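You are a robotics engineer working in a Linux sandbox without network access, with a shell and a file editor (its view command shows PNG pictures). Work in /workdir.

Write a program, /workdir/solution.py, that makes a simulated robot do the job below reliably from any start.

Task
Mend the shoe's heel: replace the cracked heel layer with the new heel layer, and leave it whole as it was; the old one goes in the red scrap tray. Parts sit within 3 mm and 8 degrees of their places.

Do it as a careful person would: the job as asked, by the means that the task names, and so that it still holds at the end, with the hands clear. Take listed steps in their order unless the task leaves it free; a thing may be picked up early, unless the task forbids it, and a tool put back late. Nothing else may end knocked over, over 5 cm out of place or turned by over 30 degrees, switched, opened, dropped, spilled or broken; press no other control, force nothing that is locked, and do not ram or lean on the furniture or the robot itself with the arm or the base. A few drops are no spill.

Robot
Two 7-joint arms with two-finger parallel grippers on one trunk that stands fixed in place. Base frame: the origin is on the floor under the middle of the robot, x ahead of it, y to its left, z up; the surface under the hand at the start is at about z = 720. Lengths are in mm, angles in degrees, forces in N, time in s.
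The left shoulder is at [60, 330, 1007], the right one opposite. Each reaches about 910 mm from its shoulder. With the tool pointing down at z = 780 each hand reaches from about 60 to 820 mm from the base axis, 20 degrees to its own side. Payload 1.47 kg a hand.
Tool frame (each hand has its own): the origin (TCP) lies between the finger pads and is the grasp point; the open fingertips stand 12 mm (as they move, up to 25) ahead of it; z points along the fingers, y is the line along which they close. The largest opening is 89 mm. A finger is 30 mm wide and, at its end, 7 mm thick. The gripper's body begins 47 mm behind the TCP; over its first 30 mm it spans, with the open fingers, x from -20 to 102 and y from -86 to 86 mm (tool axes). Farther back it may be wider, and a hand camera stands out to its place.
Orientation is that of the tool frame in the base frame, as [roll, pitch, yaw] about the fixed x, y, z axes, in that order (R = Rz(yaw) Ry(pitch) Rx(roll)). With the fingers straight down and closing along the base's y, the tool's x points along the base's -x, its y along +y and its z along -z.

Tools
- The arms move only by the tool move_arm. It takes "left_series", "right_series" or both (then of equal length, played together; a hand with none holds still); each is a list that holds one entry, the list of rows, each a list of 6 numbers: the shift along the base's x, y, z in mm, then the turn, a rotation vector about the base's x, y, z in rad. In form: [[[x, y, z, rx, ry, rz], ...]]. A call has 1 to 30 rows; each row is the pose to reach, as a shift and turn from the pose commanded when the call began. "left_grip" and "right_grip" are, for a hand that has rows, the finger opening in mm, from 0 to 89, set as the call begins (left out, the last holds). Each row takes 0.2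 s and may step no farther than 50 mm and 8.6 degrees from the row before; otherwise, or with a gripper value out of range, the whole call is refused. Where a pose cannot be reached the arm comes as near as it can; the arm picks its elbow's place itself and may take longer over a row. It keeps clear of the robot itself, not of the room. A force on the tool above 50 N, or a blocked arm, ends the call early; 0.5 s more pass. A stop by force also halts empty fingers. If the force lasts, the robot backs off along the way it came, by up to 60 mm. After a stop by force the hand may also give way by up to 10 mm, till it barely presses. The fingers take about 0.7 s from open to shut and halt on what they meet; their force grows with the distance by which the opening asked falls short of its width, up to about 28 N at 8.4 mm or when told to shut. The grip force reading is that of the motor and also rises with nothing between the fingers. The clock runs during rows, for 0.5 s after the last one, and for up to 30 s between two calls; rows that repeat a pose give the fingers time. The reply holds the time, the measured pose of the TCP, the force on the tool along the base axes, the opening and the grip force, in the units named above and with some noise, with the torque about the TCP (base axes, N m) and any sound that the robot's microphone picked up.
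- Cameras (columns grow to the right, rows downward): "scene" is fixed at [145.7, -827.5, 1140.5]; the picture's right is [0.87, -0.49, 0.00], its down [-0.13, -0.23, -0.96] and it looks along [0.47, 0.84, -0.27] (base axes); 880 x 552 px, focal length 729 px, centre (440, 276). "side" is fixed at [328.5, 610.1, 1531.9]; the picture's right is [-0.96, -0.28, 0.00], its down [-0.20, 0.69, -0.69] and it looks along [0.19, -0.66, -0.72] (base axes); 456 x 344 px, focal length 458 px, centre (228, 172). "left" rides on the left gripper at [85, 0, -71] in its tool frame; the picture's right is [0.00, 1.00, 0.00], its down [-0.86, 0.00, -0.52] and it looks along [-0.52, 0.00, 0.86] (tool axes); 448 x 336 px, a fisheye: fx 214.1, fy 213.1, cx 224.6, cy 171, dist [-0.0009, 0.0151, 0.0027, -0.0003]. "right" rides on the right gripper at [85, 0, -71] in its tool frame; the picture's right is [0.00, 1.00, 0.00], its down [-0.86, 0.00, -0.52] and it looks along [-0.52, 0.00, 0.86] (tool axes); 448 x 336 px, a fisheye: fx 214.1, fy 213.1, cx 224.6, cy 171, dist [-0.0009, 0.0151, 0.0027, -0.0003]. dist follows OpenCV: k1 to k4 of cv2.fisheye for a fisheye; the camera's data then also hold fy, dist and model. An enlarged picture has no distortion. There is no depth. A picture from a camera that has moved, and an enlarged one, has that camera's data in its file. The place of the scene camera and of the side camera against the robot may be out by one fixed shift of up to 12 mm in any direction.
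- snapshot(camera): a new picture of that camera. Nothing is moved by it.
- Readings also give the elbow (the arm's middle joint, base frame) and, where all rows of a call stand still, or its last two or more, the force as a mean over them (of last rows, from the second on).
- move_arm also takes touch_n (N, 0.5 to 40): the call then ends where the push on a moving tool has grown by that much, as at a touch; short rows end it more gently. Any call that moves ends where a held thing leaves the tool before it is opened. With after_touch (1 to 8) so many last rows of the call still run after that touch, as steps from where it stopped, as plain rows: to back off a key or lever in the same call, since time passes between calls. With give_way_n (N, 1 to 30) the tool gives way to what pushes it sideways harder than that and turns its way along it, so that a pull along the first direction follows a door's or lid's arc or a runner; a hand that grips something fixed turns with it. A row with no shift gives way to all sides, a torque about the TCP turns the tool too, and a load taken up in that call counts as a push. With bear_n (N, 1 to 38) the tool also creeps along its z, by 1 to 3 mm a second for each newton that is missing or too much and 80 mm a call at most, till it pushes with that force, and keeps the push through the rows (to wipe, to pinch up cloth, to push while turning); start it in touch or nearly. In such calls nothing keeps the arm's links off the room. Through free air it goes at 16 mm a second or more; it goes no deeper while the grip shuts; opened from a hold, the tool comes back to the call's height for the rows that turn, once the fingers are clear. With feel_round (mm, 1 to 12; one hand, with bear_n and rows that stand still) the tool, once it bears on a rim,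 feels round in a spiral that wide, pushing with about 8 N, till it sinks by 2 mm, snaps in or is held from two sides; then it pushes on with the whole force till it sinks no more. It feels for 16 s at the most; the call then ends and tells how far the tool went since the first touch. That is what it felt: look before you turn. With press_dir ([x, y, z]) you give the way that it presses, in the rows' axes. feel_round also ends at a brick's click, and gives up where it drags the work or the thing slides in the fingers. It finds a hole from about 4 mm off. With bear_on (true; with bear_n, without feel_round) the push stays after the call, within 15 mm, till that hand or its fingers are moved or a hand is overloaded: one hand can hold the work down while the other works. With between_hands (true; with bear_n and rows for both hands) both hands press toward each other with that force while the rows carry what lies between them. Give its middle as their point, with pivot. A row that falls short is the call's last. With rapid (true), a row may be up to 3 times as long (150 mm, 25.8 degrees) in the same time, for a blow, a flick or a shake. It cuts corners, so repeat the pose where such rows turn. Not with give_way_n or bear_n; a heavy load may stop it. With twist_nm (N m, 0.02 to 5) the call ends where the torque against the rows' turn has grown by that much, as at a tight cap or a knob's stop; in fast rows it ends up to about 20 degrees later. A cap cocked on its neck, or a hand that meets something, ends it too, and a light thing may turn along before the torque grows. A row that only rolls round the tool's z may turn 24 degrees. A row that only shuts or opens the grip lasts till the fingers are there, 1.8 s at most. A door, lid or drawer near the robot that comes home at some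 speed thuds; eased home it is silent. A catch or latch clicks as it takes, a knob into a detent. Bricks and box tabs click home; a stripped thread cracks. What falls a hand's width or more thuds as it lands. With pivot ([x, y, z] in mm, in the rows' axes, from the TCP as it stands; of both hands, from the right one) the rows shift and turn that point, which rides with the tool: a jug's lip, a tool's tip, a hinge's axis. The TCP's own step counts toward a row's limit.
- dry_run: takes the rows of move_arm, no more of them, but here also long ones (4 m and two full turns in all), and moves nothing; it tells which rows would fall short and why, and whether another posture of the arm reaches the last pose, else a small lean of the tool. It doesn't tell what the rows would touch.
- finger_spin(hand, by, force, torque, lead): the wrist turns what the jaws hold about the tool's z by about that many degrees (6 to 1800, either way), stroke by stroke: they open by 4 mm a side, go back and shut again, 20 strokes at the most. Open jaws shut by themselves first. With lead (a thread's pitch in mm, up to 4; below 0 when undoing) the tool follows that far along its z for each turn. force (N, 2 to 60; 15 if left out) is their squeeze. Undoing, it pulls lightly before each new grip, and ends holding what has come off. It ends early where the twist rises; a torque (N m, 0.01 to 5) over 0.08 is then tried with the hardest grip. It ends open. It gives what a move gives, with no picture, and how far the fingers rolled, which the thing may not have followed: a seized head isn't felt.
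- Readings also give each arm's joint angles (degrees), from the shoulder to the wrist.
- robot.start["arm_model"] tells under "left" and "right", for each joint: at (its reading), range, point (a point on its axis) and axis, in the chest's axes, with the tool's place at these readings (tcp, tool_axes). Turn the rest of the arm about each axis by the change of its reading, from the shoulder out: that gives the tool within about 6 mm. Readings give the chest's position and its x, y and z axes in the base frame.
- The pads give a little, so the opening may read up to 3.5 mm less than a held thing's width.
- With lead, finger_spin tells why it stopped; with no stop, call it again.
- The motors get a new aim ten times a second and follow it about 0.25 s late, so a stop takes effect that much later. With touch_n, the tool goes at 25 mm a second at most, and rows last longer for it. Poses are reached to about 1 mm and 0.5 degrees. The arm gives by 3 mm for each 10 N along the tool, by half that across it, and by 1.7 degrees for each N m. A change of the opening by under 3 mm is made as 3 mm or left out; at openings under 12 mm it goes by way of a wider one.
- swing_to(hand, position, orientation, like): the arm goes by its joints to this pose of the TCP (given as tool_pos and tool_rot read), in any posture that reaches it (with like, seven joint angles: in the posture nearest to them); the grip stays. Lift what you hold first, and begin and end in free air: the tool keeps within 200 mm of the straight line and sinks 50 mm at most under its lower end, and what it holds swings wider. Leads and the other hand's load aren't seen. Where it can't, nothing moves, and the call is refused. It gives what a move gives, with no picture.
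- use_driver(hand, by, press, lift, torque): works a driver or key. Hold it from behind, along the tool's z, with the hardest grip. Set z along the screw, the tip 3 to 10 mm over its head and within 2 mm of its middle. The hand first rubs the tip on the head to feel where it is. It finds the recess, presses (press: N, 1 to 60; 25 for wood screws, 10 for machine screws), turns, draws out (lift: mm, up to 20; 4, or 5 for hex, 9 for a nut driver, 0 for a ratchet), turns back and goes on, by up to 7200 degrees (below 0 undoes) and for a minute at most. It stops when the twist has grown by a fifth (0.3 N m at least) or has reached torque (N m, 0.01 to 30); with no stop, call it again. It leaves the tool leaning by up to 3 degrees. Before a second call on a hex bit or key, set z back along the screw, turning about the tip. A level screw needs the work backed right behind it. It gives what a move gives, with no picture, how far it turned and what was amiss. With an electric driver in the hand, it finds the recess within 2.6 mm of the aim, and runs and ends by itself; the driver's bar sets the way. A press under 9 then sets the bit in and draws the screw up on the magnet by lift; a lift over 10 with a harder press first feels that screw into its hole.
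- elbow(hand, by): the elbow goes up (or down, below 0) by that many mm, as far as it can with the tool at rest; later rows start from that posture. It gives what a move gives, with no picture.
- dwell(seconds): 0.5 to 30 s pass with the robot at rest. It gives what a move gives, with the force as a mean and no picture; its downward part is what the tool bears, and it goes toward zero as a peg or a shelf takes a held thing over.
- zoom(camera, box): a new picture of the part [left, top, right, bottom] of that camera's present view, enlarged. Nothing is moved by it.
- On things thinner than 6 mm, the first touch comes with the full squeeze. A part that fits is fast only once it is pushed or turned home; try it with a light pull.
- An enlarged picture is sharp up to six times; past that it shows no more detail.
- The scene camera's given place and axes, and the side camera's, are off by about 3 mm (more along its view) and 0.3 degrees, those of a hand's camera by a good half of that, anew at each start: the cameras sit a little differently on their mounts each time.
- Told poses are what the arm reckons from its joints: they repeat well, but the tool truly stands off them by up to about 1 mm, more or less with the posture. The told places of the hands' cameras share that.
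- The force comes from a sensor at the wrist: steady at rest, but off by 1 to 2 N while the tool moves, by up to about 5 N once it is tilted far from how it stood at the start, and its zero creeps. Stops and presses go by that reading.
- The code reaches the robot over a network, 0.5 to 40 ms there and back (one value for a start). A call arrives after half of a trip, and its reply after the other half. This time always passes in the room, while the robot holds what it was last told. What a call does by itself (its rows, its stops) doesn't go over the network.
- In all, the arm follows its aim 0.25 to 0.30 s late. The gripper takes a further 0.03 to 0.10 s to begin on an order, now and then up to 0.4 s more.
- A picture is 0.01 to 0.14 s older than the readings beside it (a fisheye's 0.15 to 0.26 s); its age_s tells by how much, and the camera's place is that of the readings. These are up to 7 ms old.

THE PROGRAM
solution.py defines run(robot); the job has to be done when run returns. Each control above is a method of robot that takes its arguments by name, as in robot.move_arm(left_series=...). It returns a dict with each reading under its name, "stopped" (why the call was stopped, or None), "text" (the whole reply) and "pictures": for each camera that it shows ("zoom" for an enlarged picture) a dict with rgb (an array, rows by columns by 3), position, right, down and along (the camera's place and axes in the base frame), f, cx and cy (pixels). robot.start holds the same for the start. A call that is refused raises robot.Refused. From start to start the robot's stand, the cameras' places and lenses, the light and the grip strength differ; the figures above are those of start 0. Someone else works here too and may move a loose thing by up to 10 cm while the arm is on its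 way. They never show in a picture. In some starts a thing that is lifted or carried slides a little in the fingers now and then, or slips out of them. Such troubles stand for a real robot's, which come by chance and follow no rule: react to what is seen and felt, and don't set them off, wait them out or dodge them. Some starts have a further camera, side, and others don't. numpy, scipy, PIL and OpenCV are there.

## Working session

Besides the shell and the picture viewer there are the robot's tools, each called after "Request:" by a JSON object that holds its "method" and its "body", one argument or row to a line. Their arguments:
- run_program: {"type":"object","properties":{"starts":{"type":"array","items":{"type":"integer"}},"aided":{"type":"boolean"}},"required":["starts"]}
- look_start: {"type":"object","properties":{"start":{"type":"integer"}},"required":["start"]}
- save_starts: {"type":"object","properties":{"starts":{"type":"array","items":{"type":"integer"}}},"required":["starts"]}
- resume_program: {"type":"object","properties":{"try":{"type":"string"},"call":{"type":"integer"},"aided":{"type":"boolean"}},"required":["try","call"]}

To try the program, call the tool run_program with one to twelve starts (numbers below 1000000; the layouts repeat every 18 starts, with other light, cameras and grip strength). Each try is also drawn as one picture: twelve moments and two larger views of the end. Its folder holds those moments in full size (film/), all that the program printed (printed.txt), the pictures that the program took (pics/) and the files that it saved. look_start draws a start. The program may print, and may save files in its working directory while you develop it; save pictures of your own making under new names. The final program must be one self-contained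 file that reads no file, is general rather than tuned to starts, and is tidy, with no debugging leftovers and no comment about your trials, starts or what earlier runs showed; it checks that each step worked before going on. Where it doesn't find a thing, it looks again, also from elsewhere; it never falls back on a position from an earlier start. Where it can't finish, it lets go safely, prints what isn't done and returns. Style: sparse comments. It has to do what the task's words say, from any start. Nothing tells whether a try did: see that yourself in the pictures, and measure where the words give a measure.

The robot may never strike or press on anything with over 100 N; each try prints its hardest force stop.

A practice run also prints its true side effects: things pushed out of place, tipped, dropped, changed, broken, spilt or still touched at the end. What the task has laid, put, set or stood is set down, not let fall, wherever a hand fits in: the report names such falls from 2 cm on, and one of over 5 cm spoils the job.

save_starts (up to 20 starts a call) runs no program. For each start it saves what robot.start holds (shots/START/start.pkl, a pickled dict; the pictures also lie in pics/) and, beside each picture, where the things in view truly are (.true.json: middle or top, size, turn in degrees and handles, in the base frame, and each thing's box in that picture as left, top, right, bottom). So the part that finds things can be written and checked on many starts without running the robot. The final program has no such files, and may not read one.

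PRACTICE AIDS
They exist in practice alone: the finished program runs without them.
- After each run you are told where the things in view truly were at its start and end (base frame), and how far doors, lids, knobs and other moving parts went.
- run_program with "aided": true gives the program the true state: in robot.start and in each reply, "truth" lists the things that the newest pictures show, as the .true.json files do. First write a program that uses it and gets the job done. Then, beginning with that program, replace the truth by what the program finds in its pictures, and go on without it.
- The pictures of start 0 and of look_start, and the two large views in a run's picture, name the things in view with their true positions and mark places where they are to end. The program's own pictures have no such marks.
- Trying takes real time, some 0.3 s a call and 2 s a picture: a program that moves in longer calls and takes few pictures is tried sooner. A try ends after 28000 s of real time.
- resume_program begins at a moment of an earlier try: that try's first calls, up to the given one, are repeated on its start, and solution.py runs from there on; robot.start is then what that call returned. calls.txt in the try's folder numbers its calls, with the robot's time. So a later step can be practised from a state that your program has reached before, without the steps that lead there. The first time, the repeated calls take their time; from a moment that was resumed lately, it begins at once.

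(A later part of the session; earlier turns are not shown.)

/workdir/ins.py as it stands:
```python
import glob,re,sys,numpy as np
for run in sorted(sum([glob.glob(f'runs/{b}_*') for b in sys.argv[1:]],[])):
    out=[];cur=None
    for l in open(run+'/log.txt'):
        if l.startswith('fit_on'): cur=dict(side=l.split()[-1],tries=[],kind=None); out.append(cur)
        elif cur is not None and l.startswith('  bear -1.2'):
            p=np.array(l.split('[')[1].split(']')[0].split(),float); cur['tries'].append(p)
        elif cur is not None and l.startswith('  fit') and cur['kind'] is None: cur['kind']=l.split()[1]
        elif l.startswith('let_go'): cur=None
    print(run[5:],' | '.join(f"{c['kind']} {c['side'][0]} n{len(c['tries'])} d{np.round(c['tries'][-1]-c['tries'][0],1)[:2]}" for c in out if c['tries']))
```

```bash
cd /workdir; awk '/INJ dropped/{n++} n>=1' runs/041_start86/log.txt | grep -v "^  fit" | cut -c1-200 | grep -n "" | sed -n 1,200p | grep -A22 "INJ dropped cap" | tail -40; echo ......; awk '/INJ dropped cap/{f=1} f' runs/041_start86/log.txt | grep "^  fit\|PRINT\|^choose\|^pick" | cut -c1-170 | awk '{if($1!="fit"||$5>0.6)print}' | head -60
```

```text
26:INJ dropped cap at [460.4  49.3 958.5] -> [461.0, 35.0, 860.0] -90.0 78
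27:PRINT Setback: injected drop.
28:recover #160 t233.7
29:STEP 3
30:search #162 t236.8 cap  
31:choose_grip #278 t329.1 cap [459.    7.4 866. ] 
32:   dry left hand would fall short: row 24, 25, 26 (row 24: joint 7 at its end (1 is at the shoulder); short by 2.0 mm and 80.0 degrees; another posture of th
33:   dry left hand would fall short: row 24, 25, 26 (row 24: joint 7 at its end (1 is at the shoulder); short by 2.0 mm and 79.0 degrees; another posture of th
34:   dry left hand would fall short: row 24, 25, 26 (row 24: joint 7 at its end (1 is at the shoulder); short by 3.0 mm and 78.0 degrees; another posture of th
35:   dry left hand would fall short: row 18, 19 (row 18: joint 7 at its end (1 is at the shoulder); short by 1.0 mm and 78.0 degrees; another posture of the ar
36:   dry left hand would fall short: row 24, 25, 26 (row 24: joint 7 at its end (1 is at the shoulder); short by 2.0 mm and 82.0 degrees; another posture of th
37:   dry left hand would fall short: row 18, 19 (row 18: joint 7 at its end (1 is at the shoulder); short by 1.0 mm and 79.0 degrees; another posture of the ar
38:   dry left hand would fall short: row 18, 19 (row 18: joint 7 at its end (1 is at the shoulder); short by 1.0 mm and 81.0 degrees; another posture of the ar
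39:   dry left hand would fall short: row 18, 19 (row 18: joint 7 at its end (1 is at the shoulder); short by 1.0 mm and 76.0 degrees; another posture of the ar
40:   dry left hand would fall short: row 24, 25, 26 (row 24: joint 7 at its end (1 is at the shoulder); short by 2.0 mm and 80.0 degrees; another posture of th
41:   dry left hand would fall short: row 24, 25, 26 (row 24: joint 7 at its end (1 is at the shoulder); short by 2.0 mm and 79.0 degrees; another posture of th
42:   dry left hand would fall short: row 24, 25, 26 (row 24: joint 7 at its end (1 is at the shoulder); short by 2.0 mm and 78.0 degrees; another posture of th
43:   dry left hand would fall short: row 18, 19 (row 18: joint 7 at its end (1 is at the shoulder); short by 1.0 mm and 78.0 degrees; another posture of the ar
44:   dry left hand would fall short: row 24, 25, 26 (row 24: joint 7 at its end (1 is at the shoulder); short by 2.0 mm and 82.0 degrees; another posture of th
45:   dry left hand would fall short: row 18, 19 (row 18: joint 7 at its end (1 is at the shoulder); short by 1.0 mm and 80.0 degrees; another posture of the ar
46:   dry left hand would fall short: row 18, 19 (row 18: joint 7 at its end (1 is at the shoulder); short by 1.0 mm and 81.0 degrees; another posture of the ar
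47:   dry left hand would fall short: row 18, 19 (row 18: joint 7 at its end (1 is at the shoulder); short by 1.0 mm and 76.0 degrees; another posture of the ar
48:   dry right hand would fall short: row 24, 25, 26 (row 24: joint 7 at its end (1 is at the shoulder); short by 0.0 mm and 5.0 degrees; another posture of th
......
PRINT Setback: injected drop.
  fit cap #193 ag 0.66 [497.3 -82.6 753.6] yaw 104.5 tilt 29.9 ERR [  36.3 -117.6 -111.4] -165.5 truetilt 78 gap [1.5 2.8 5.1 5.3] 0.3s
  fit cap #193 ag 0.62 [495.9 -80.8 755.3] yaw 105.9 tilt 30.3 ERR [  34.9 -115.8 -109.7] -164.1 truetilt 78 gap [1.5 2.8 5.1 5.3] 0.1s
  fit cap #201 ag 0.61 [460.6  22.1 859.5] yaw 85.2 tilt 12.2 ERR [ -0.4 -12.9  -5.5] 175.2 truetilt 78 gap [1.8 3.2 5.3 5.4] 0.5s
  fit cap #201 ag 0.62 [460.7  23.4 860.5] yaw 85.5 tilt 12.0 ERR [ -0.3 -11.6  -4.5] 175.5 truetilt 78 gap [1.8 3.2 5.3 5.4] 0.1s
  fit cap #278 ag 0.72 [459.    7.4 866. ] yaw 85.8 tilt 4.0 ERR [ -2.  -27.6   1. ] 175.8 truetilt 78 gap [0.9 2.5 5.3 5.7] 0.1s
  fit cap #278 ag 0.67 [459.2   8.6 861.5] yaw 86.2 tilt 11.1 ERR [ -1.8 -26.4  -3.5] 176.2 truetilt 78 gap [1.  2.6 5.3 5.7] 0.3s
  fit cap #278 ag 0.73 [459.    7.4 866. ] yaw 85.2 tilt 4.2 ERR [ -2.  -27.6   1. ] 175.2 truetilt 78 gap [0.9 2.5 5.4 5.8] 0.1s
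choose_grip #278 t329.1 cap [459.    7.4 866. ] 
pick_up #328 t335.0 left cap [ 4.  -0.  14.6]
PRINT Setback: it is not where it was.
  fit cap #363 ag 0.65 [497.3 -81.9 753.9] yaw 103.3 tilt 30.1 ERR [  36.3 -116.9 -111.1] -166.7 truetilt 78 gap [1.5 2.6 4.9 5.2] 0.3s
  fit cap #363 ag 0.65 [496.3 -80.5 755.3] yaw 104.8 tilt 30.5 ERR [  35.3 -115.5 -109.7] -165.2 truetilt 78 gap [1.5 2.6 5.  5.2] 0.1s
  fit cap #451 ag 0.65 [458.8   5.6 863.4] yaw 85.6 tilt 3.1 ERR [ -2.2 -29.4  -1.6] 175.6 truetilt 78 gap [1.1 2.7 5.3 5.6] 0.1s
  fit cap #451 ag 0.66 [459.1   9.5 862.4] yaw 86.1 tilt 10.9 ERR [ -1.9 -25.5  -2.6] 176.1 truetilt 78 gap [1.1 2.7 5.3 5.6] 0.3s
  fit cap #451 ag 0.72 [458.8   7.8 866.3] yaw 85.2 tilt 4.0 ERR [ -2.2 -27.2   1.3] 175.2 truetilt 78 gap [1.1 2.7 5.3 5.7] 0.1s
choose_grip #451 t441.9 cap [458.8   7.8 866.3] 
pick_up #456 t441.9 left cap [ 4.  -0.  14.6]
PRINT Setback: it is not where it was.
  fit cap #493 ag 0.65 [496.4 -81.9 753.9] yaw 105.9 tilt 30.3 ERR [  35.4 -116.9 -111.1] -164.1 truetilt 78 gap [1.5 2.8 5.1 5.3] 0.3s
  fit cap #493 ag 0.66 [495.4 -80.3 755.6] yaw 106.7 tilt 30.6 ERR [  34.4 -115.3 -109.4] -163.3 truetilt 78 gap [1.6 2.8 5.1 5.3] 0.1s
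  fit cap #502 ag 0.61 [471.8 -80.  852. ] yaw 98.6 tilt 6.2 ERR [  10.8 -115.   -13. ] -171.4 truetilt 78 gap [0.7 1.5 5.3 6. ] 0.1s
  fit cap #583 ag 0.70 [458.8   5.3 863.3] yaw 85.5 tilt 3.2 ERR [ -2.2 -29.7  -1.7] 175.5 truetilt 78 gap [1.5 3.  5.3 5.5] 0.1s
  fit cap #583 ag 0.68 [459.2  10.4 862.8] yaw 86.2 tilt 11.5 ERR [ -1.8 -24.6  -2.2] 176.2 truetilt 78 gap [1.5 2.9 5.3 5.5] 0.3s
  fit cap #583 ag 0.73 [458.9   7.5 864.4] yaw 85.2 tilt 3.9 ERR [ -2.1 -27.5  -0.6] 175.2 truetilt 78 gap [1.5 3.  5.3 5.5] 0.1s
choose_grip #583 t556.6 cap [458.9   7.5 864.4] 
pick_up #601 t564.0 right cap [ 4.  -0.  14.6]
PRINT Setback: it is not where it was.
  fit cap #636 ag 0.65 [496.8 -81.5 754. ] yaw 107.3 tilt 30.5 ERR [  35.8 -116.5 -111. ] -162.7 truetilt 78 gap [1.6 2.9 5.1 5.3] 0.3s
  fit cap #636 ag 0.66 [496.7 -81.6 753.9] yaw 107.4 tilt 30.5 ERR [  35.7 -116.6 -111.1] -162.6 truetilt 78 gap [1.6 2.9 5.2 5.3] 0.1s
choose_grip #636 t595.5 cap [496.7 -81.6 753.9] 
PRINT Setback: no hand could get at the heel cap.
  fit cap #665 ag 0.69 [466.9 -42.  862.8] yaw -2.3 tilt 38.3 ERR [  5.9 -77.   -2.2] 87.7 truetilt 78 gap [0.8 1.5 5.3 6.1] 0.1s
  fit cap #671 ag 0.65 [448.4 -61.7 858.8] yaw 173.1 tilt 0.0 ERR [-12.6 -96.7  -6.2] -96.9 truetilt 78 gap [1.3 1.  5.1 6. ] 0.1s
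  fit cap #671 ag 0.75 [449.9 -62.5 855.4] yaw 175.8 tilt 5.3 ERR [-11.1 -97.5  -9.6] -94.2 truetilt 78 gap [1.3 1.  5.1 6. ] 0.1s
  fit cap #671 ag 0.74 [ 458.2 -101.4  838.5] yaw 174.9 tilt 4.4 ERR [  -2.8 -136.4  -26.5] -95.1 truetilt 78 gap [1.4 1.  5.1 6. ] 0.3s
  fit cap #671 ag 0.72 [450.2 -66.  855.1] yaw 175.7 tilt 7.2 ERR [ -10.8 -101.    -9.9] -94.3 truetilt 78 gap [1.4 1.  5.1 6. ] 0.1s
choose_grip #671 t638.3 cap [450.2 -66.  855.1] 
pick_up #673 t638.3 left cap [ 4.   0.  14.6]
PRINT Setback: it is not where it was.
  fit cap #711 ag 0.64 [499.7 -82.  753.3] yaw 100.6 tilt 29.6 ERR [  38.7 -117.  -111.7] -169.4 truetilt 78 gap [1.6 2.9 5.1 5.3] 0.3s
  fit cap #711 ag 0.64 [500.  -84.4 750.9] yaw 101.6 tilt 29.4 ERR [  39.  -119.4 -114.1] -168.4 truetilt 78 gap [1.6 2.9 5.1 5.3] 0.1s
  fit cap #720 ag 0.62 [460.6  22.4 859.9] yaw 85.4 tilt 12.0 ERR [ -0.4 -12.6  -5.1] 175.4 truetilt 78 gap [1.9 3.4 5.4 5.5] 0.4s
  fit cap #720 ag 0.63 [460.7  23.6 860.9] yaw 85.6 tilt 11.9 ERR [ -0.3 -11.4  -4.1] 175.6 truetilt 78 gap [1.9 3.4 5.5 5.5] 0.1s
  fit cap #721 ag 0.61 [458.5 -22.  889.6] yaw 74.6 tilt 11.2 ERR [ -2.5 -57.   24.6] 164.6 truetilt 78 gap [1.  1.3 5.2 6. ] 0.4s
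  fit cap #721 ag 0.61 [459.1 -20.1 892.7] yaw 74.7 tilt 9.9 ERR [ -1.9 -55.1  27.7] 164.7 truetilt 78 gap [1.  1.3 5.2 6. ] 0.1s
  fit cap #802 ag 0.70 [459.    8.2 866.8] yaw 85.7 tilt 5.2 ERR [ -2.  -26.8   1.8] 175.7 truetilt 78 gap [0.7 2.7 5.8 6.2] 0.1s
  fit cap #802 ag 0.66 [459.    7.3 863.6] yaw 85.9 tilt 3.9 ERR [ -2.  -27.7  -1.4] 175.9 truetilt 78 gap [0.9 2.8 5.7 6. ] 0.3s
  fit cap #802 ag 0.72 [458.9   7.6 868. ] yaw 84.0 tilt 10.7 ERR [ -2.1 -27.4   3. ] 174.0 truetilt 78 gap [1.1 2.8 5.6 5.8] 0.1s
choose_grip #802 t765.9 cap [458.9   7.6 868. ] 
pick_up #853 t771.5 left cap [ 4.  -0.  14.6]
PRINT Setback: it is not where it was.
  fit cap #888 ag 0.65 [497.8 -81.6 754.1] yaw 103.4 tilt 30.0 ERR [  36.8 -116.6 -110.9] -166.6 truetilt 78 gap [1.5 2.8 5.1 5.3] 0.3s
  fit cap #888 ag 0.63 [495.9 -81.8 753.7] yaw 107.8 tilt 30.7 ERR [  34.9 -116.8 -111.3] -162.2 truetilt 78 gap [1.6 2.8 5.1 5.3] 0.1s
  fit cap #976 ag 0.65 [458.9   7.8 866.5] yaw 85.0 tilt 5.4 ERR [ -2.1 -27.2   1.5] 175.0 truetilt 78 gap [0.2 2.2 5.8 6.5] 0.1s
  fit cap #976 ag 0.63 [459.    7.2 864.2] yaw 85.4 tilt 3.1 ERR [ -2.  -27.8  -0.8] 175.4 truetilt 78 gap [0.3 2.4 6.  6.6] 0.3s
  fit cap #976 ag 0.68 [458.8   7.6 868. ] yaw 83.4 tilt 11.1 ERR [ -2.2 -27.4   3. ] 173.4 truetilt 78 gap [0.3 2.5 5.9 6.4] 0.1s
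choose_grip #976 t882.5 cap [458.8   7.6 868. ] 
pick_up #981 t882.5 left cap [ 4.  -0.  14.6]
PRINT Setback: it is not where it was.
```

```bash
cd /workdir; awk '/STEP 3/{f=1} f' runs/041_start89/log.txt | cut -c1-190 | head -90; python3 ins.py 041 | tail -30
```

```text
STEP 3
choose_grip #182 t252.9 cap [369.3 138.8 739.7] 
pick_up #184 t252.9 left cap [ 4.   0.  14.6]
  fit cap #187 ag 0.93 [369.1 139.2 740.6] yaw -89.6 tilt 0.0 ERR [0.1 0.2 0.6] 0.4 truetilt 0 gap [0.8 1.8 5.7 6.5] 0.1s
  fit cap #190 ag 0.91 [369.1 139.1 740.2] yaw -89.5 tilt 0.0 ERR [0.1 0.1 0.2] 0.5 truetilt 0 gap [0.5 2.5 6.1 6.8] 0.2s
fit_on #193 t271.6 left
  fit cap #194 ag 0.92 [369.6 138.5 802. ] yaw -89.4 tilt 0.3 ERR [-0.4 -0.5  0. ] 0.6 truetilt 0 gap [0.8 2.9 6.5 7. ] 0.1s
INJ dropped cap at [414.2  92.5 933.6] -> [369.0, 137.0, 735.0] -88.0 0
PRINT Setback: injected drop.
recover #198 t275.8
STEP 3
search #200 t279.2 cap  
  fit cap #205 ag 0.90 [368.9 136.5 733.5] yaw -87.6 tilt 0.0 ERR [-0.1 -0.5 -6.5] 0.4 truetilt 0 gap [1.3 1.3 5.4 6.3] 0.1s
choose_grip #205 t281.9 cap [368.6 137.3 739.7] 
pick_up #207 t281.9 left cap [ 4.   0.  14.6]
  fit cap #210 ag 0.93 [368.8 137.5 740.7] yaw -87.5 tilt 0.0 ERR [-0.2  0.5  0.7] 0.5 truetilt 0 gap [0.7 1.9 5.8 6.5] 0.1s
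  fit cap #213 ag 0.92 [369.1 137.7 740.2] yaw -87.5 tilt 0.0 ERR [0.1 0.7 0.2] 0.5 truetilt 0 gap [0.5 2.2 5.9 6.6] 0.1s
fit_on #216 t300.6 left
  fit cap #217 ag 0.91 [368.6 137.5 801.8] yaw -87.3 tilt 0.2 ERR [-0.4 -0.5 -0.2] 0.7 truetilt 0 gap [0.7 2.7 6.3 6.9] 0.1s
  fit new #219 ag 0.94 [460.   68.3 859.2] yaw -92.8 tilt 0.0 ERR [0.  0.3 0.2] 0.2 truetilt 180 gap [5.9 4.3 0.4 2.2] 0.1s
  fit cap #221 ag 0.92 [459.9  67.7 886.7] yaw -92.7 tilt 0.2 ERR [-0.1 -0.3 -0.3] 0.3 truetilt 0 gap [0.8 2.9 6.5 7.1] 0.1s
   #223 t310.1 l [460.3  63.9 889. ] F [ 0.1 -0.1  0.1] w 58.0 28.0 [] stopped in row 7 (left hand): the force on the tool changed by as much as w
  bear -1.2 0.4/0.0 0.3/0.0 2.7/-0.1 4.6/-0.3 6.7/-0.6 7.8/-0.7 10.0/-0.7 11.7/-0.8 -> [460.   63.3 888.4] [ 0.4 -0.5  1.2]
  fit cap #233 ag 0.93 [459.7  68.  879.8] yaw -92.9 tilt 0.2 ERR [-0.3  0.  -0.2] 0.1 truetilt 0 gap [0.7 2.7 6.3 6.9] 0.2s
   #235 t324.2 l [459.5  61.6 889.5] F [-0.2  0.4  0.3] w 58.0 28.5 [] stopped in row 6 (left hand): the force on the tool changed by as much as w
  bear -1.2 0.7/0.0 0.5/0.0 2.7/-0.1 4.8/-0.1 7.1/-0.1 9.4/-0.1 11.2/-0.1 -> [459.8  61.5 889.5] [-0.5  0.2  0.8]
  fit cap #244 ag 0.92 [459.8  66.4 880. ] yaw -93.0 tilt 0.3 ERR [-0.2  0.4  0. ] -0.0 truetilt 0 gap [0.7 2.8 6.4 7. ] 0.2s
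   #246 t337.2 l [460.4  63.9 888.6] F [0.1 0.2 0.3] w 58.0 27.6 [] stopped in row 7 (left hand): the force on the tool changed by as much as w
  bear -1.2 0.6/0.0 0.7/0.2 2.9/0.1 4.9/0.0 6.5/-0.1 9.5/-0.3 9.7/-0.5 13.2/-0.6 -> [459.9  63.6 888.3] [ 1.5 -2.6  0.9]
  fit cap #256 ag 0.92 [459.7  68.8 880. ] yaw -92.8 tilt 0.2 ERR [-0.3 -0.2  0. ] 0.2 truetilt 0 gap [0.7 2.8 6.4 6.9] 0.1s
   #258 t351.1 l [460.9  63.6 889. ] F [-0.6  0.3  0.1] w 58.0 27.6 [] stopped in row 6 (left hand): the force on the tool changed by as much as w
  bear -1.2 0.3/0.0 0.4/0.0 2.6/-0.1 4.9/-0.4 6.6/-0.7 8.4/-0.9 10.5/-1.1 -> [460.4  63.5 888. ] [-0.3 -0.4  1. ]
  fit cap #267 ag 0.91 [461.4  67.5 880.5] yaw -92.8 tilt 0.2 ERR [ 0.4 -0.5 -0.5] 0.2 truetilt 0 gap [0.7 2.8 6.4 6.9] 0.2s
   #269 t364.1 l [458.   63.6 889.5] F [-0.4  0.4  0.4] w 58.0 27.8 [] stopped in row 6 (left hand): the force on the tool changed by as much as w
  bear -1.2 0.4/0.0 0.4/0.0 2.5/0.0 4.9/0.0 6.6/-0.1 9.2/-0.1 11.2/-0.1 -> [458.4  63.4 889.5] [-0.3  0.4  1.2]
  fit cap #278 ag 0.92 [459.3  68.  880.4] yaw -92.8 tilt 0.4 ERR [0.3 0.  0.4] 0.2 truetilt 0 gap [0.6 2.7 6.3 6.9] 0.1s
   #280 t377.0 l [459.4  61.1 889.5] F [-0.4 -0.3  0.4] w 58.0 27.9 [] stopped in row 7 (left hand): the force on the tool changed by as much as w
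  bear -1.2 0.4/0.0 0.4/0.0 2.5/0.0 4.6/-0.1 5.7/-0.1 9.4/-0.1 11.3/-0.2 -> [459.6  60.9 889.5] [ 0.3 -0.2  0.7]
  fit cap #289 ag 0.92 [459.5  65.4 879.5] yaw -92.7 tilt 0.3 ERR [-0.5  0.4  0.5] 0.3 truetilt 0 gap [0.9 3.  6.6 7.1] 0.1s
   #291 t390.1 l [460.3  65.6 889.4] F [-0.3  0.2  0.6] w 58.0 28.6 [] stopped in row 6 (left hand): the force on the tool changed by as much as w
  bear -1.2 0.8/0.0 0.8/0.0 2.8/0.0 5.2/0.0 6.3/0.0 10.9/-0.1 -> [460.4  66.4 889.3] [ 0.1 -0.4  0.7]
  fit cap #299 ag 0.92 [460.2  71.2 880.3] yaw -93.2 tilt 0.2 ERR [0.2 0.2 0.3] -0.2 truetilt 0 gap [0.6 2.6 6.2 6.8] 0.1s
   #301 t401.9 l [461.5  62.  889.3] F [ 0.3 -0.1  0.2] w 58.0 27.8 [] stopped in row 6 (left hand): the force on the tool changed by as much as w
  bear -1.2 0.5/0.0 0.4/0.0 2.8/0.0 4.9/0.0 5.9/0.0 9.2/-0.1 11.4/-0.1 -> [460.9  62.  889.3] [0.4 0.6 0.6]
  fit cap #310 ag 0.92 [462.   66.2 880.5] yaw -92.7 tilt 0.3 ERR [-0.   0.2 -0.5] 0.3 truetilt 1 gap [0.5 2.6 6.2 6.8] 0.1s
   #312 t415.0 l [458.2  64.5 889.3] F [ 0.1 -0.1  0.3] w 58.0 27.7 [] stopped in row 6 (left hand): the force on the tool changed by as much as w
  bear -1.2 0.6/0.0 0.7/0.0 2.3/0.0 5.0/0.0 7.0/0.0 9.9/0.0 11.6/-0.1 -> [458.7  66.1 889.3] [-0.5 -0.5  1.3]
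  fit cap #321 ag 0.92 [458.5  69.8 880.5] yaw -92.7 tilt 0.3 ERR [-0.5 -0.2  0.5] 0.3 truetilt 0 gap [0.9 3.  6.5 7.1] 0.1s
   #323 t427.7 l [459.   62.4 889.3] F [0.1 0.1 0. ] w 58.0 28.2 [] stopped in row 5 (left hand): the force on the tool changed by as much as w
  bear -1.2 0.4/0.0 0.5/0.0 2.9/0.0 4.0/0.0 6.0/0.0 9.2/-0.1 11.3/-0.1 -> [459.1  62.5 889.3] [-0.4  0.2  1.1]
  fit cap #332 ag 0.90 [459.   66.7 880.7] yaw -93.3 tilt 0.3 ERR [ 0.  -0.3  0.7] -0.3 truetilt 0 gap [0.7 2.7 6.3 6.9] 0.1s
   #334 t440.5 l [460.8  65.5 889.5] F [ 0.   0.  -0.1] w 58.0 28.5 [] stopped in row 6 (left hand): the force on the tool changed by as much as w
  bear -1.2 0.2/0.0 0.2/0.0 2.6/-0.1 4.5/-0.1 6.6/-0.1 10.1/-0.2 -> [461.1  65.4 889.5] [0.2 0.  0.8]
PRINT Setback: it does not go over the pegs.
recover #341 t449.0
  fit cap #344 ag 0.91 [461.5  70.  909.7] yaw -91.6 tilt 0.8 ERR [-0.5  0.  -0.3] 1.4 truetilt 0 gap [0.7 2.6 6.3 6.9] 0.1s
set_aside #344 t452.4 left
set_down #347 t454.8 left [409.  163.  739.7]
  fit cap #349 ag 0.90 [409.  163.5 799.9] yaw -93.7 tilt 0.6 ERR [-0.   0.5 -0.1] 0.3 truetilt 1 gap [0.6 2.5 6.2 6.8] 0.1s
   #351 t464.2 l [409.3 158.9 761.6] F [-0.2  0.   0.3] w 58.0 28.0 [] stopped in row 5 (left hand): the force on the tool changed by as much as w
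let_go #351 t464.2 left
  fit cap #354 ag 0.64 [409.2 163.8 741.3] yaw -93.2 tilt 0.0 ERR [-0.8  0.8 -2.7] 0.8 truetilt 8 gap [0.7 1.8 5.7 6.5] 0.1s
  fit cap #354 ag 0.90 [409.4 162.6 744.1] yaw -93.5 tilt 8.1 ERR [-0.6 -0.4  0.1] 0.5 truetilt 8 gap [0.7 1.9 5.8 6.6] 0.1s
  fit cap #354 ag 0.90 [409.4 162.6 744.2] yaw -93.4 tilt 8.2 ERR [-0.6 -0.4  0.2] 0.6 truetilt 8 gap [0.7 1.9 5.8 6.6] 0.3s
  fit cap #354 ag 0.90 [409.4 162.6 744.2] yaw -93.4 tilt 8.2 ERR [-0.6 -0.4  0.2] 0.6 truetilt 8 gap [0.7 1.9 5.8 6.6] 0.1s
STEP 3
choose_grip #354 t467.8 cap [409.4 161.8 742.8] 
pick_up #357 t470.7 left cap [-5.   0.  16.9]
  fit cap #359 ag 0.91 [409.2 162.4 744.4] yaw -93.5 tilt 8.2 ERR [-0.8 -0.6  0.4] 0.5 truetilt 8 gap [0.7 1.8 5.7 6.5] 0.1s
  fit cap #362 ag 0.88 [409.4 161.9 744.3] yaw -93.5 tilt 8.2 ERR [-0.6 -1.1  0.3] 0.5 truetilt 8 gap [0.7 2.8 6.3 6.9] 0.1s
  fit cap #362 ag 0.88 [409.4 161.9 744.3] yaw -93.5 tilt 8.2 ERR [-0.6 -1.1  0.3] 0.5 truetilt 8 gap [0.6 2.8 6.3 6.9] 0.1s
  fit cap #362 ag 0.88 [409.4 161.9 744.3] yaw -93.5 tilt 8.2 ERR [-0.6 -1.1  0.3] 0.5 truetilt 8 gap [0.7 2.8 6.3 6.9] 0.3s
  fit cap #362 ag 0.88 [409.4 161.9 744.3] yaw -93.5 tilt 8.2 ERR [-0.6 -1.1  0.3] 0.5 truetilt 8 gap [0.7 2.8 6.3 6.9] 0.1s
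fit_on #365 t482.9 left
  fit cap #366 ag 0.92 [409.1 153.  805.5] yaw -93.4 tilt 8.0 ERR [ 0.1 -1.  -0.5] 0.6 truetilt 8 gap [0.8 3.  6.5 7. ] 0.1s
  fit new #368 ag 0.94 [460.4  68.3 859.2] yaw -93.0 tilt 0.0 ERR [-0.6  0.3  0.2] 0.0 truetilt 180 gap [6.  4.4 0.4 2.1] 0.1s
  fit cap #370 ag 0.91 [460.5  68.3 886.7] yaw -93.0 tilt 0.2 ERR [ 0.5  0.3 -0.3] 0.0 truetilt 0 gap [0.6 2.6 6.3 6.9] 0.1s
   #372 t492.5 l [461.   72.8 889.6] F [ 0.  -0.5  0.1] w 58.0 27.9 [] stopped in row 7 (left hand): the force on the tool changed by as much as w
  bear -1.2 0.6/0.0 0.3/0.0 2.8/-0.1 4.7/-0.1 5.8/-0.1 7.6/-0.2 11.5/-0.2 -> [461.1  72.7 889.5] [ 0.5 -0.1  0.9]
  fit cap #381 ag 0.91 [460.1  68.2 880.2] yaw -92.9 tilt 0.1 ERR [0.1 0.2 0.2] 0.1 truetilt 0 gap [0.5 2.3 6.1 6.7] 0.1s
   #383 t505.3 l [461.   71.4 890.5] F [0.1 0.2 0.3] w 58.0 28.0 [] stopped in row 6 (left hand): the force on the tool changed by as much as w
  bear -1.2 0.7/0.0 0.5/0.0 2.9/0.0 5.0/-0.1 6.6/-0.2 7.6/-0.3 9.3/-0.5 11.2/-0.8 -> [461.2  72.3 889.7] [0.4 0.4 0.8]
  fit cap #393 ag 0.91 [460.6  67.2 879.9] yaw -92.9 tilt 0.2 ERR [-0.4  0.2 -0.1] 0.1 truetilt 0 gap [0.5 2.4 6.1 6.7] 0.1s
   #395 t519.4 l [460.7  73.9 890.8] F [-0.6  0.3  0.4] w 58.0 27.9 [] stopped in row 6 (left hand): the force on the tool changed by as much as w
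  bear -1.2 1.2/0.0 0.9/0.0 1.8/-0.4 3.6/-0.6 6.5/-0.7 7.2/-0.9 9.1/-1.0 10.9/-1.2 -> [461.2  72.9 889.7] [ 0.6 -0.3  1.1]
  fit cap #405 ag 0.91 [460.7  68.5 879.8] yaw -92.9 tilt 0.2 ERR [-0.3  0.5 -0.2] 0.1 truetilt 0 gap [0.5 2.4 6.1 6.7] 0.1s
   #407 t533.4 l [461.6  72.6 890.2] F [-0.5 -0.2 -0.2] w 58.0 27.8 [] stopped in row 6 (left hand): the force on the tool changed by as much as w
  bear -1.2 0.3/0.0 0.1/0.0 2.6/-0.1 4.7/-0.4 6.5/-0.6 8.6/-0.7 9.4/-0.8 11.4/-0.8 -> [461.2  72.6 889.5] [ 0.2 -0.3  1.1]
  fit cap #417 ag 0.91 [461.5  67.9 880.2] yaw -92.9 tilt 0.2 ERR [-0.5 -0.1  0.2] 0.1 truetilt 0 gap [0.6 2.5 6.2 6.8] 0.2s
   #419 t547.5 l [459.1  72.7 890.9] F [-0.3  0.1  0.3] w 58.0 27.7 [] stopped in row 6 (left hand): the force on the tool changed by as much as w
041_start83 new l n1 d[0. 0.] | cap l n1 d[0. 0.]
041_start86 new l n1 d[0. 0.]
041_start87 new l n1 d[0. 0.] | cap l n1 d[0. 0.]
041_start88 new l n1 d[0. 0.] | cap l n1 d[0. 0.]
041_start89 new l n2 d[-0.2  2.6] | cap l n11 d[1.1 2.1] | cap l n11 d[1.1 1.1] | cap l n11 d[1.7 1.5] | cap l n1 d[0. 0.] | cap l n1 d[0. 0.]
041_start90 new l n1 d[0. 0.] | cap l n1 d[0. 0.]
041_start91 new l n1 d[0. 0.] | cap l n1 d[0. 0.]
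041_start92 new l n1 d[0. 0.] | cap l n1 d[0. 0.]
```

View /workdir/runs/041_start86/film.png

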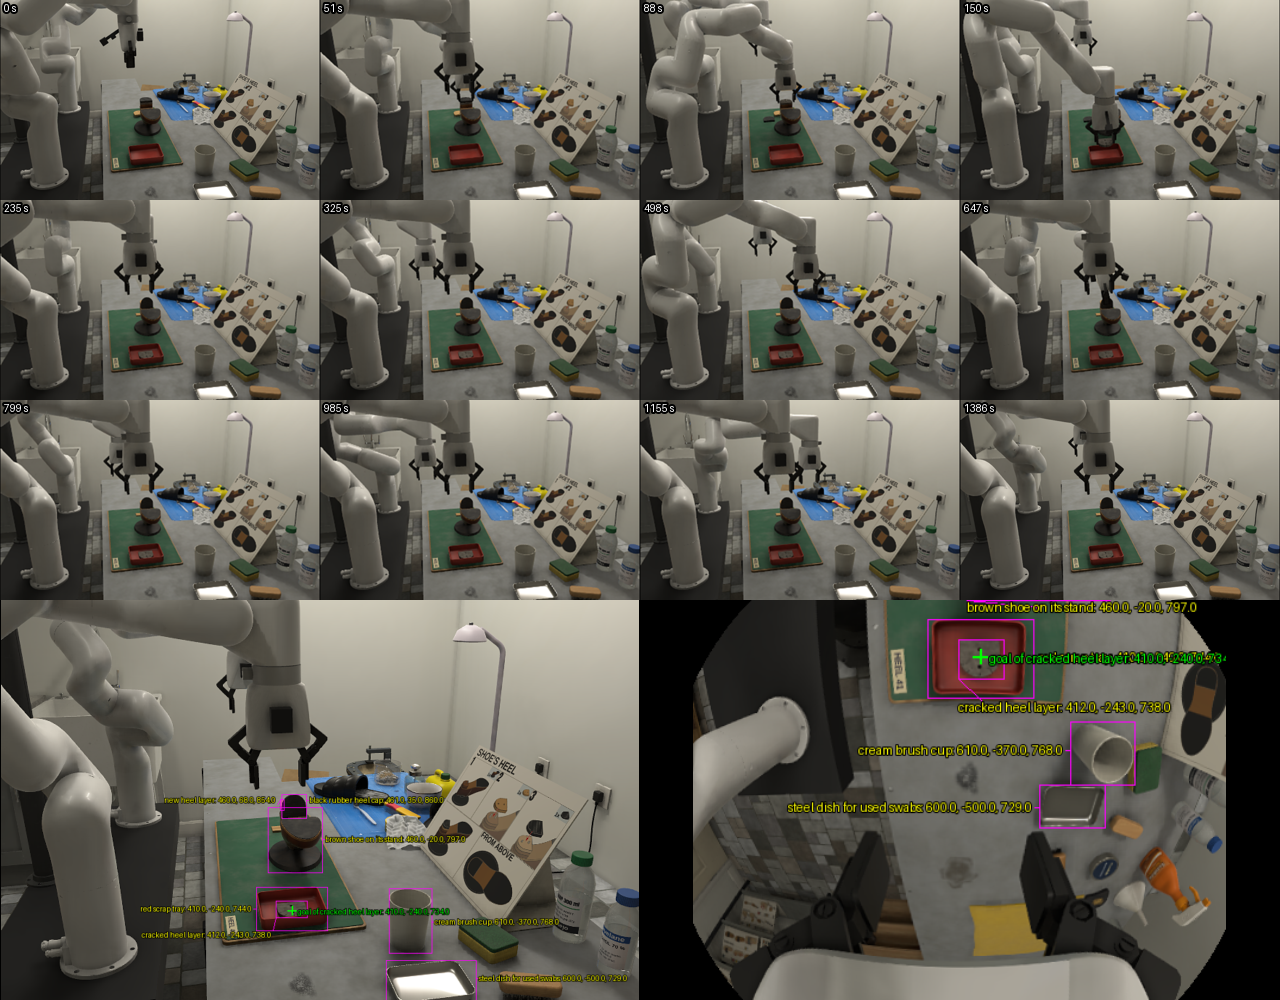

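```bash
cd /workdir && ls && wc -l src/*.py && ls runs | tail -5
```

```text
aided1.py
bak
base.py
build.py
cov.py
cov2.py
cs.pkl
cs.py
cs2.py
dev.py
dv.py
dv2.py
ed.py
ins.py
land.py
m.png
m0.png
m1.png
m2.png
mont.py
ov.py
pics
rs.sh
runs
shots
slips.sh
solution.py
src
start0
summ.py
t1.py
t2.py
t3.py
t4.py
t5.py
t6.py
tilt.py
vt.py
x_drag.py
x_drop.py
x_flip.py
x_lean.py
x_meet.py
x_res.py
x_side.py
x_tip.py
x_weight.py
  175 src/a_geometry.py
  226 src/b_vision.py
  110 src/c_search.py
  188 src/d_hand.py
  176 src/e_bench.py
  558 src/f_job.py
 1433 total
041_start88
041_start89
041_start90
041_start91
041_start92
```

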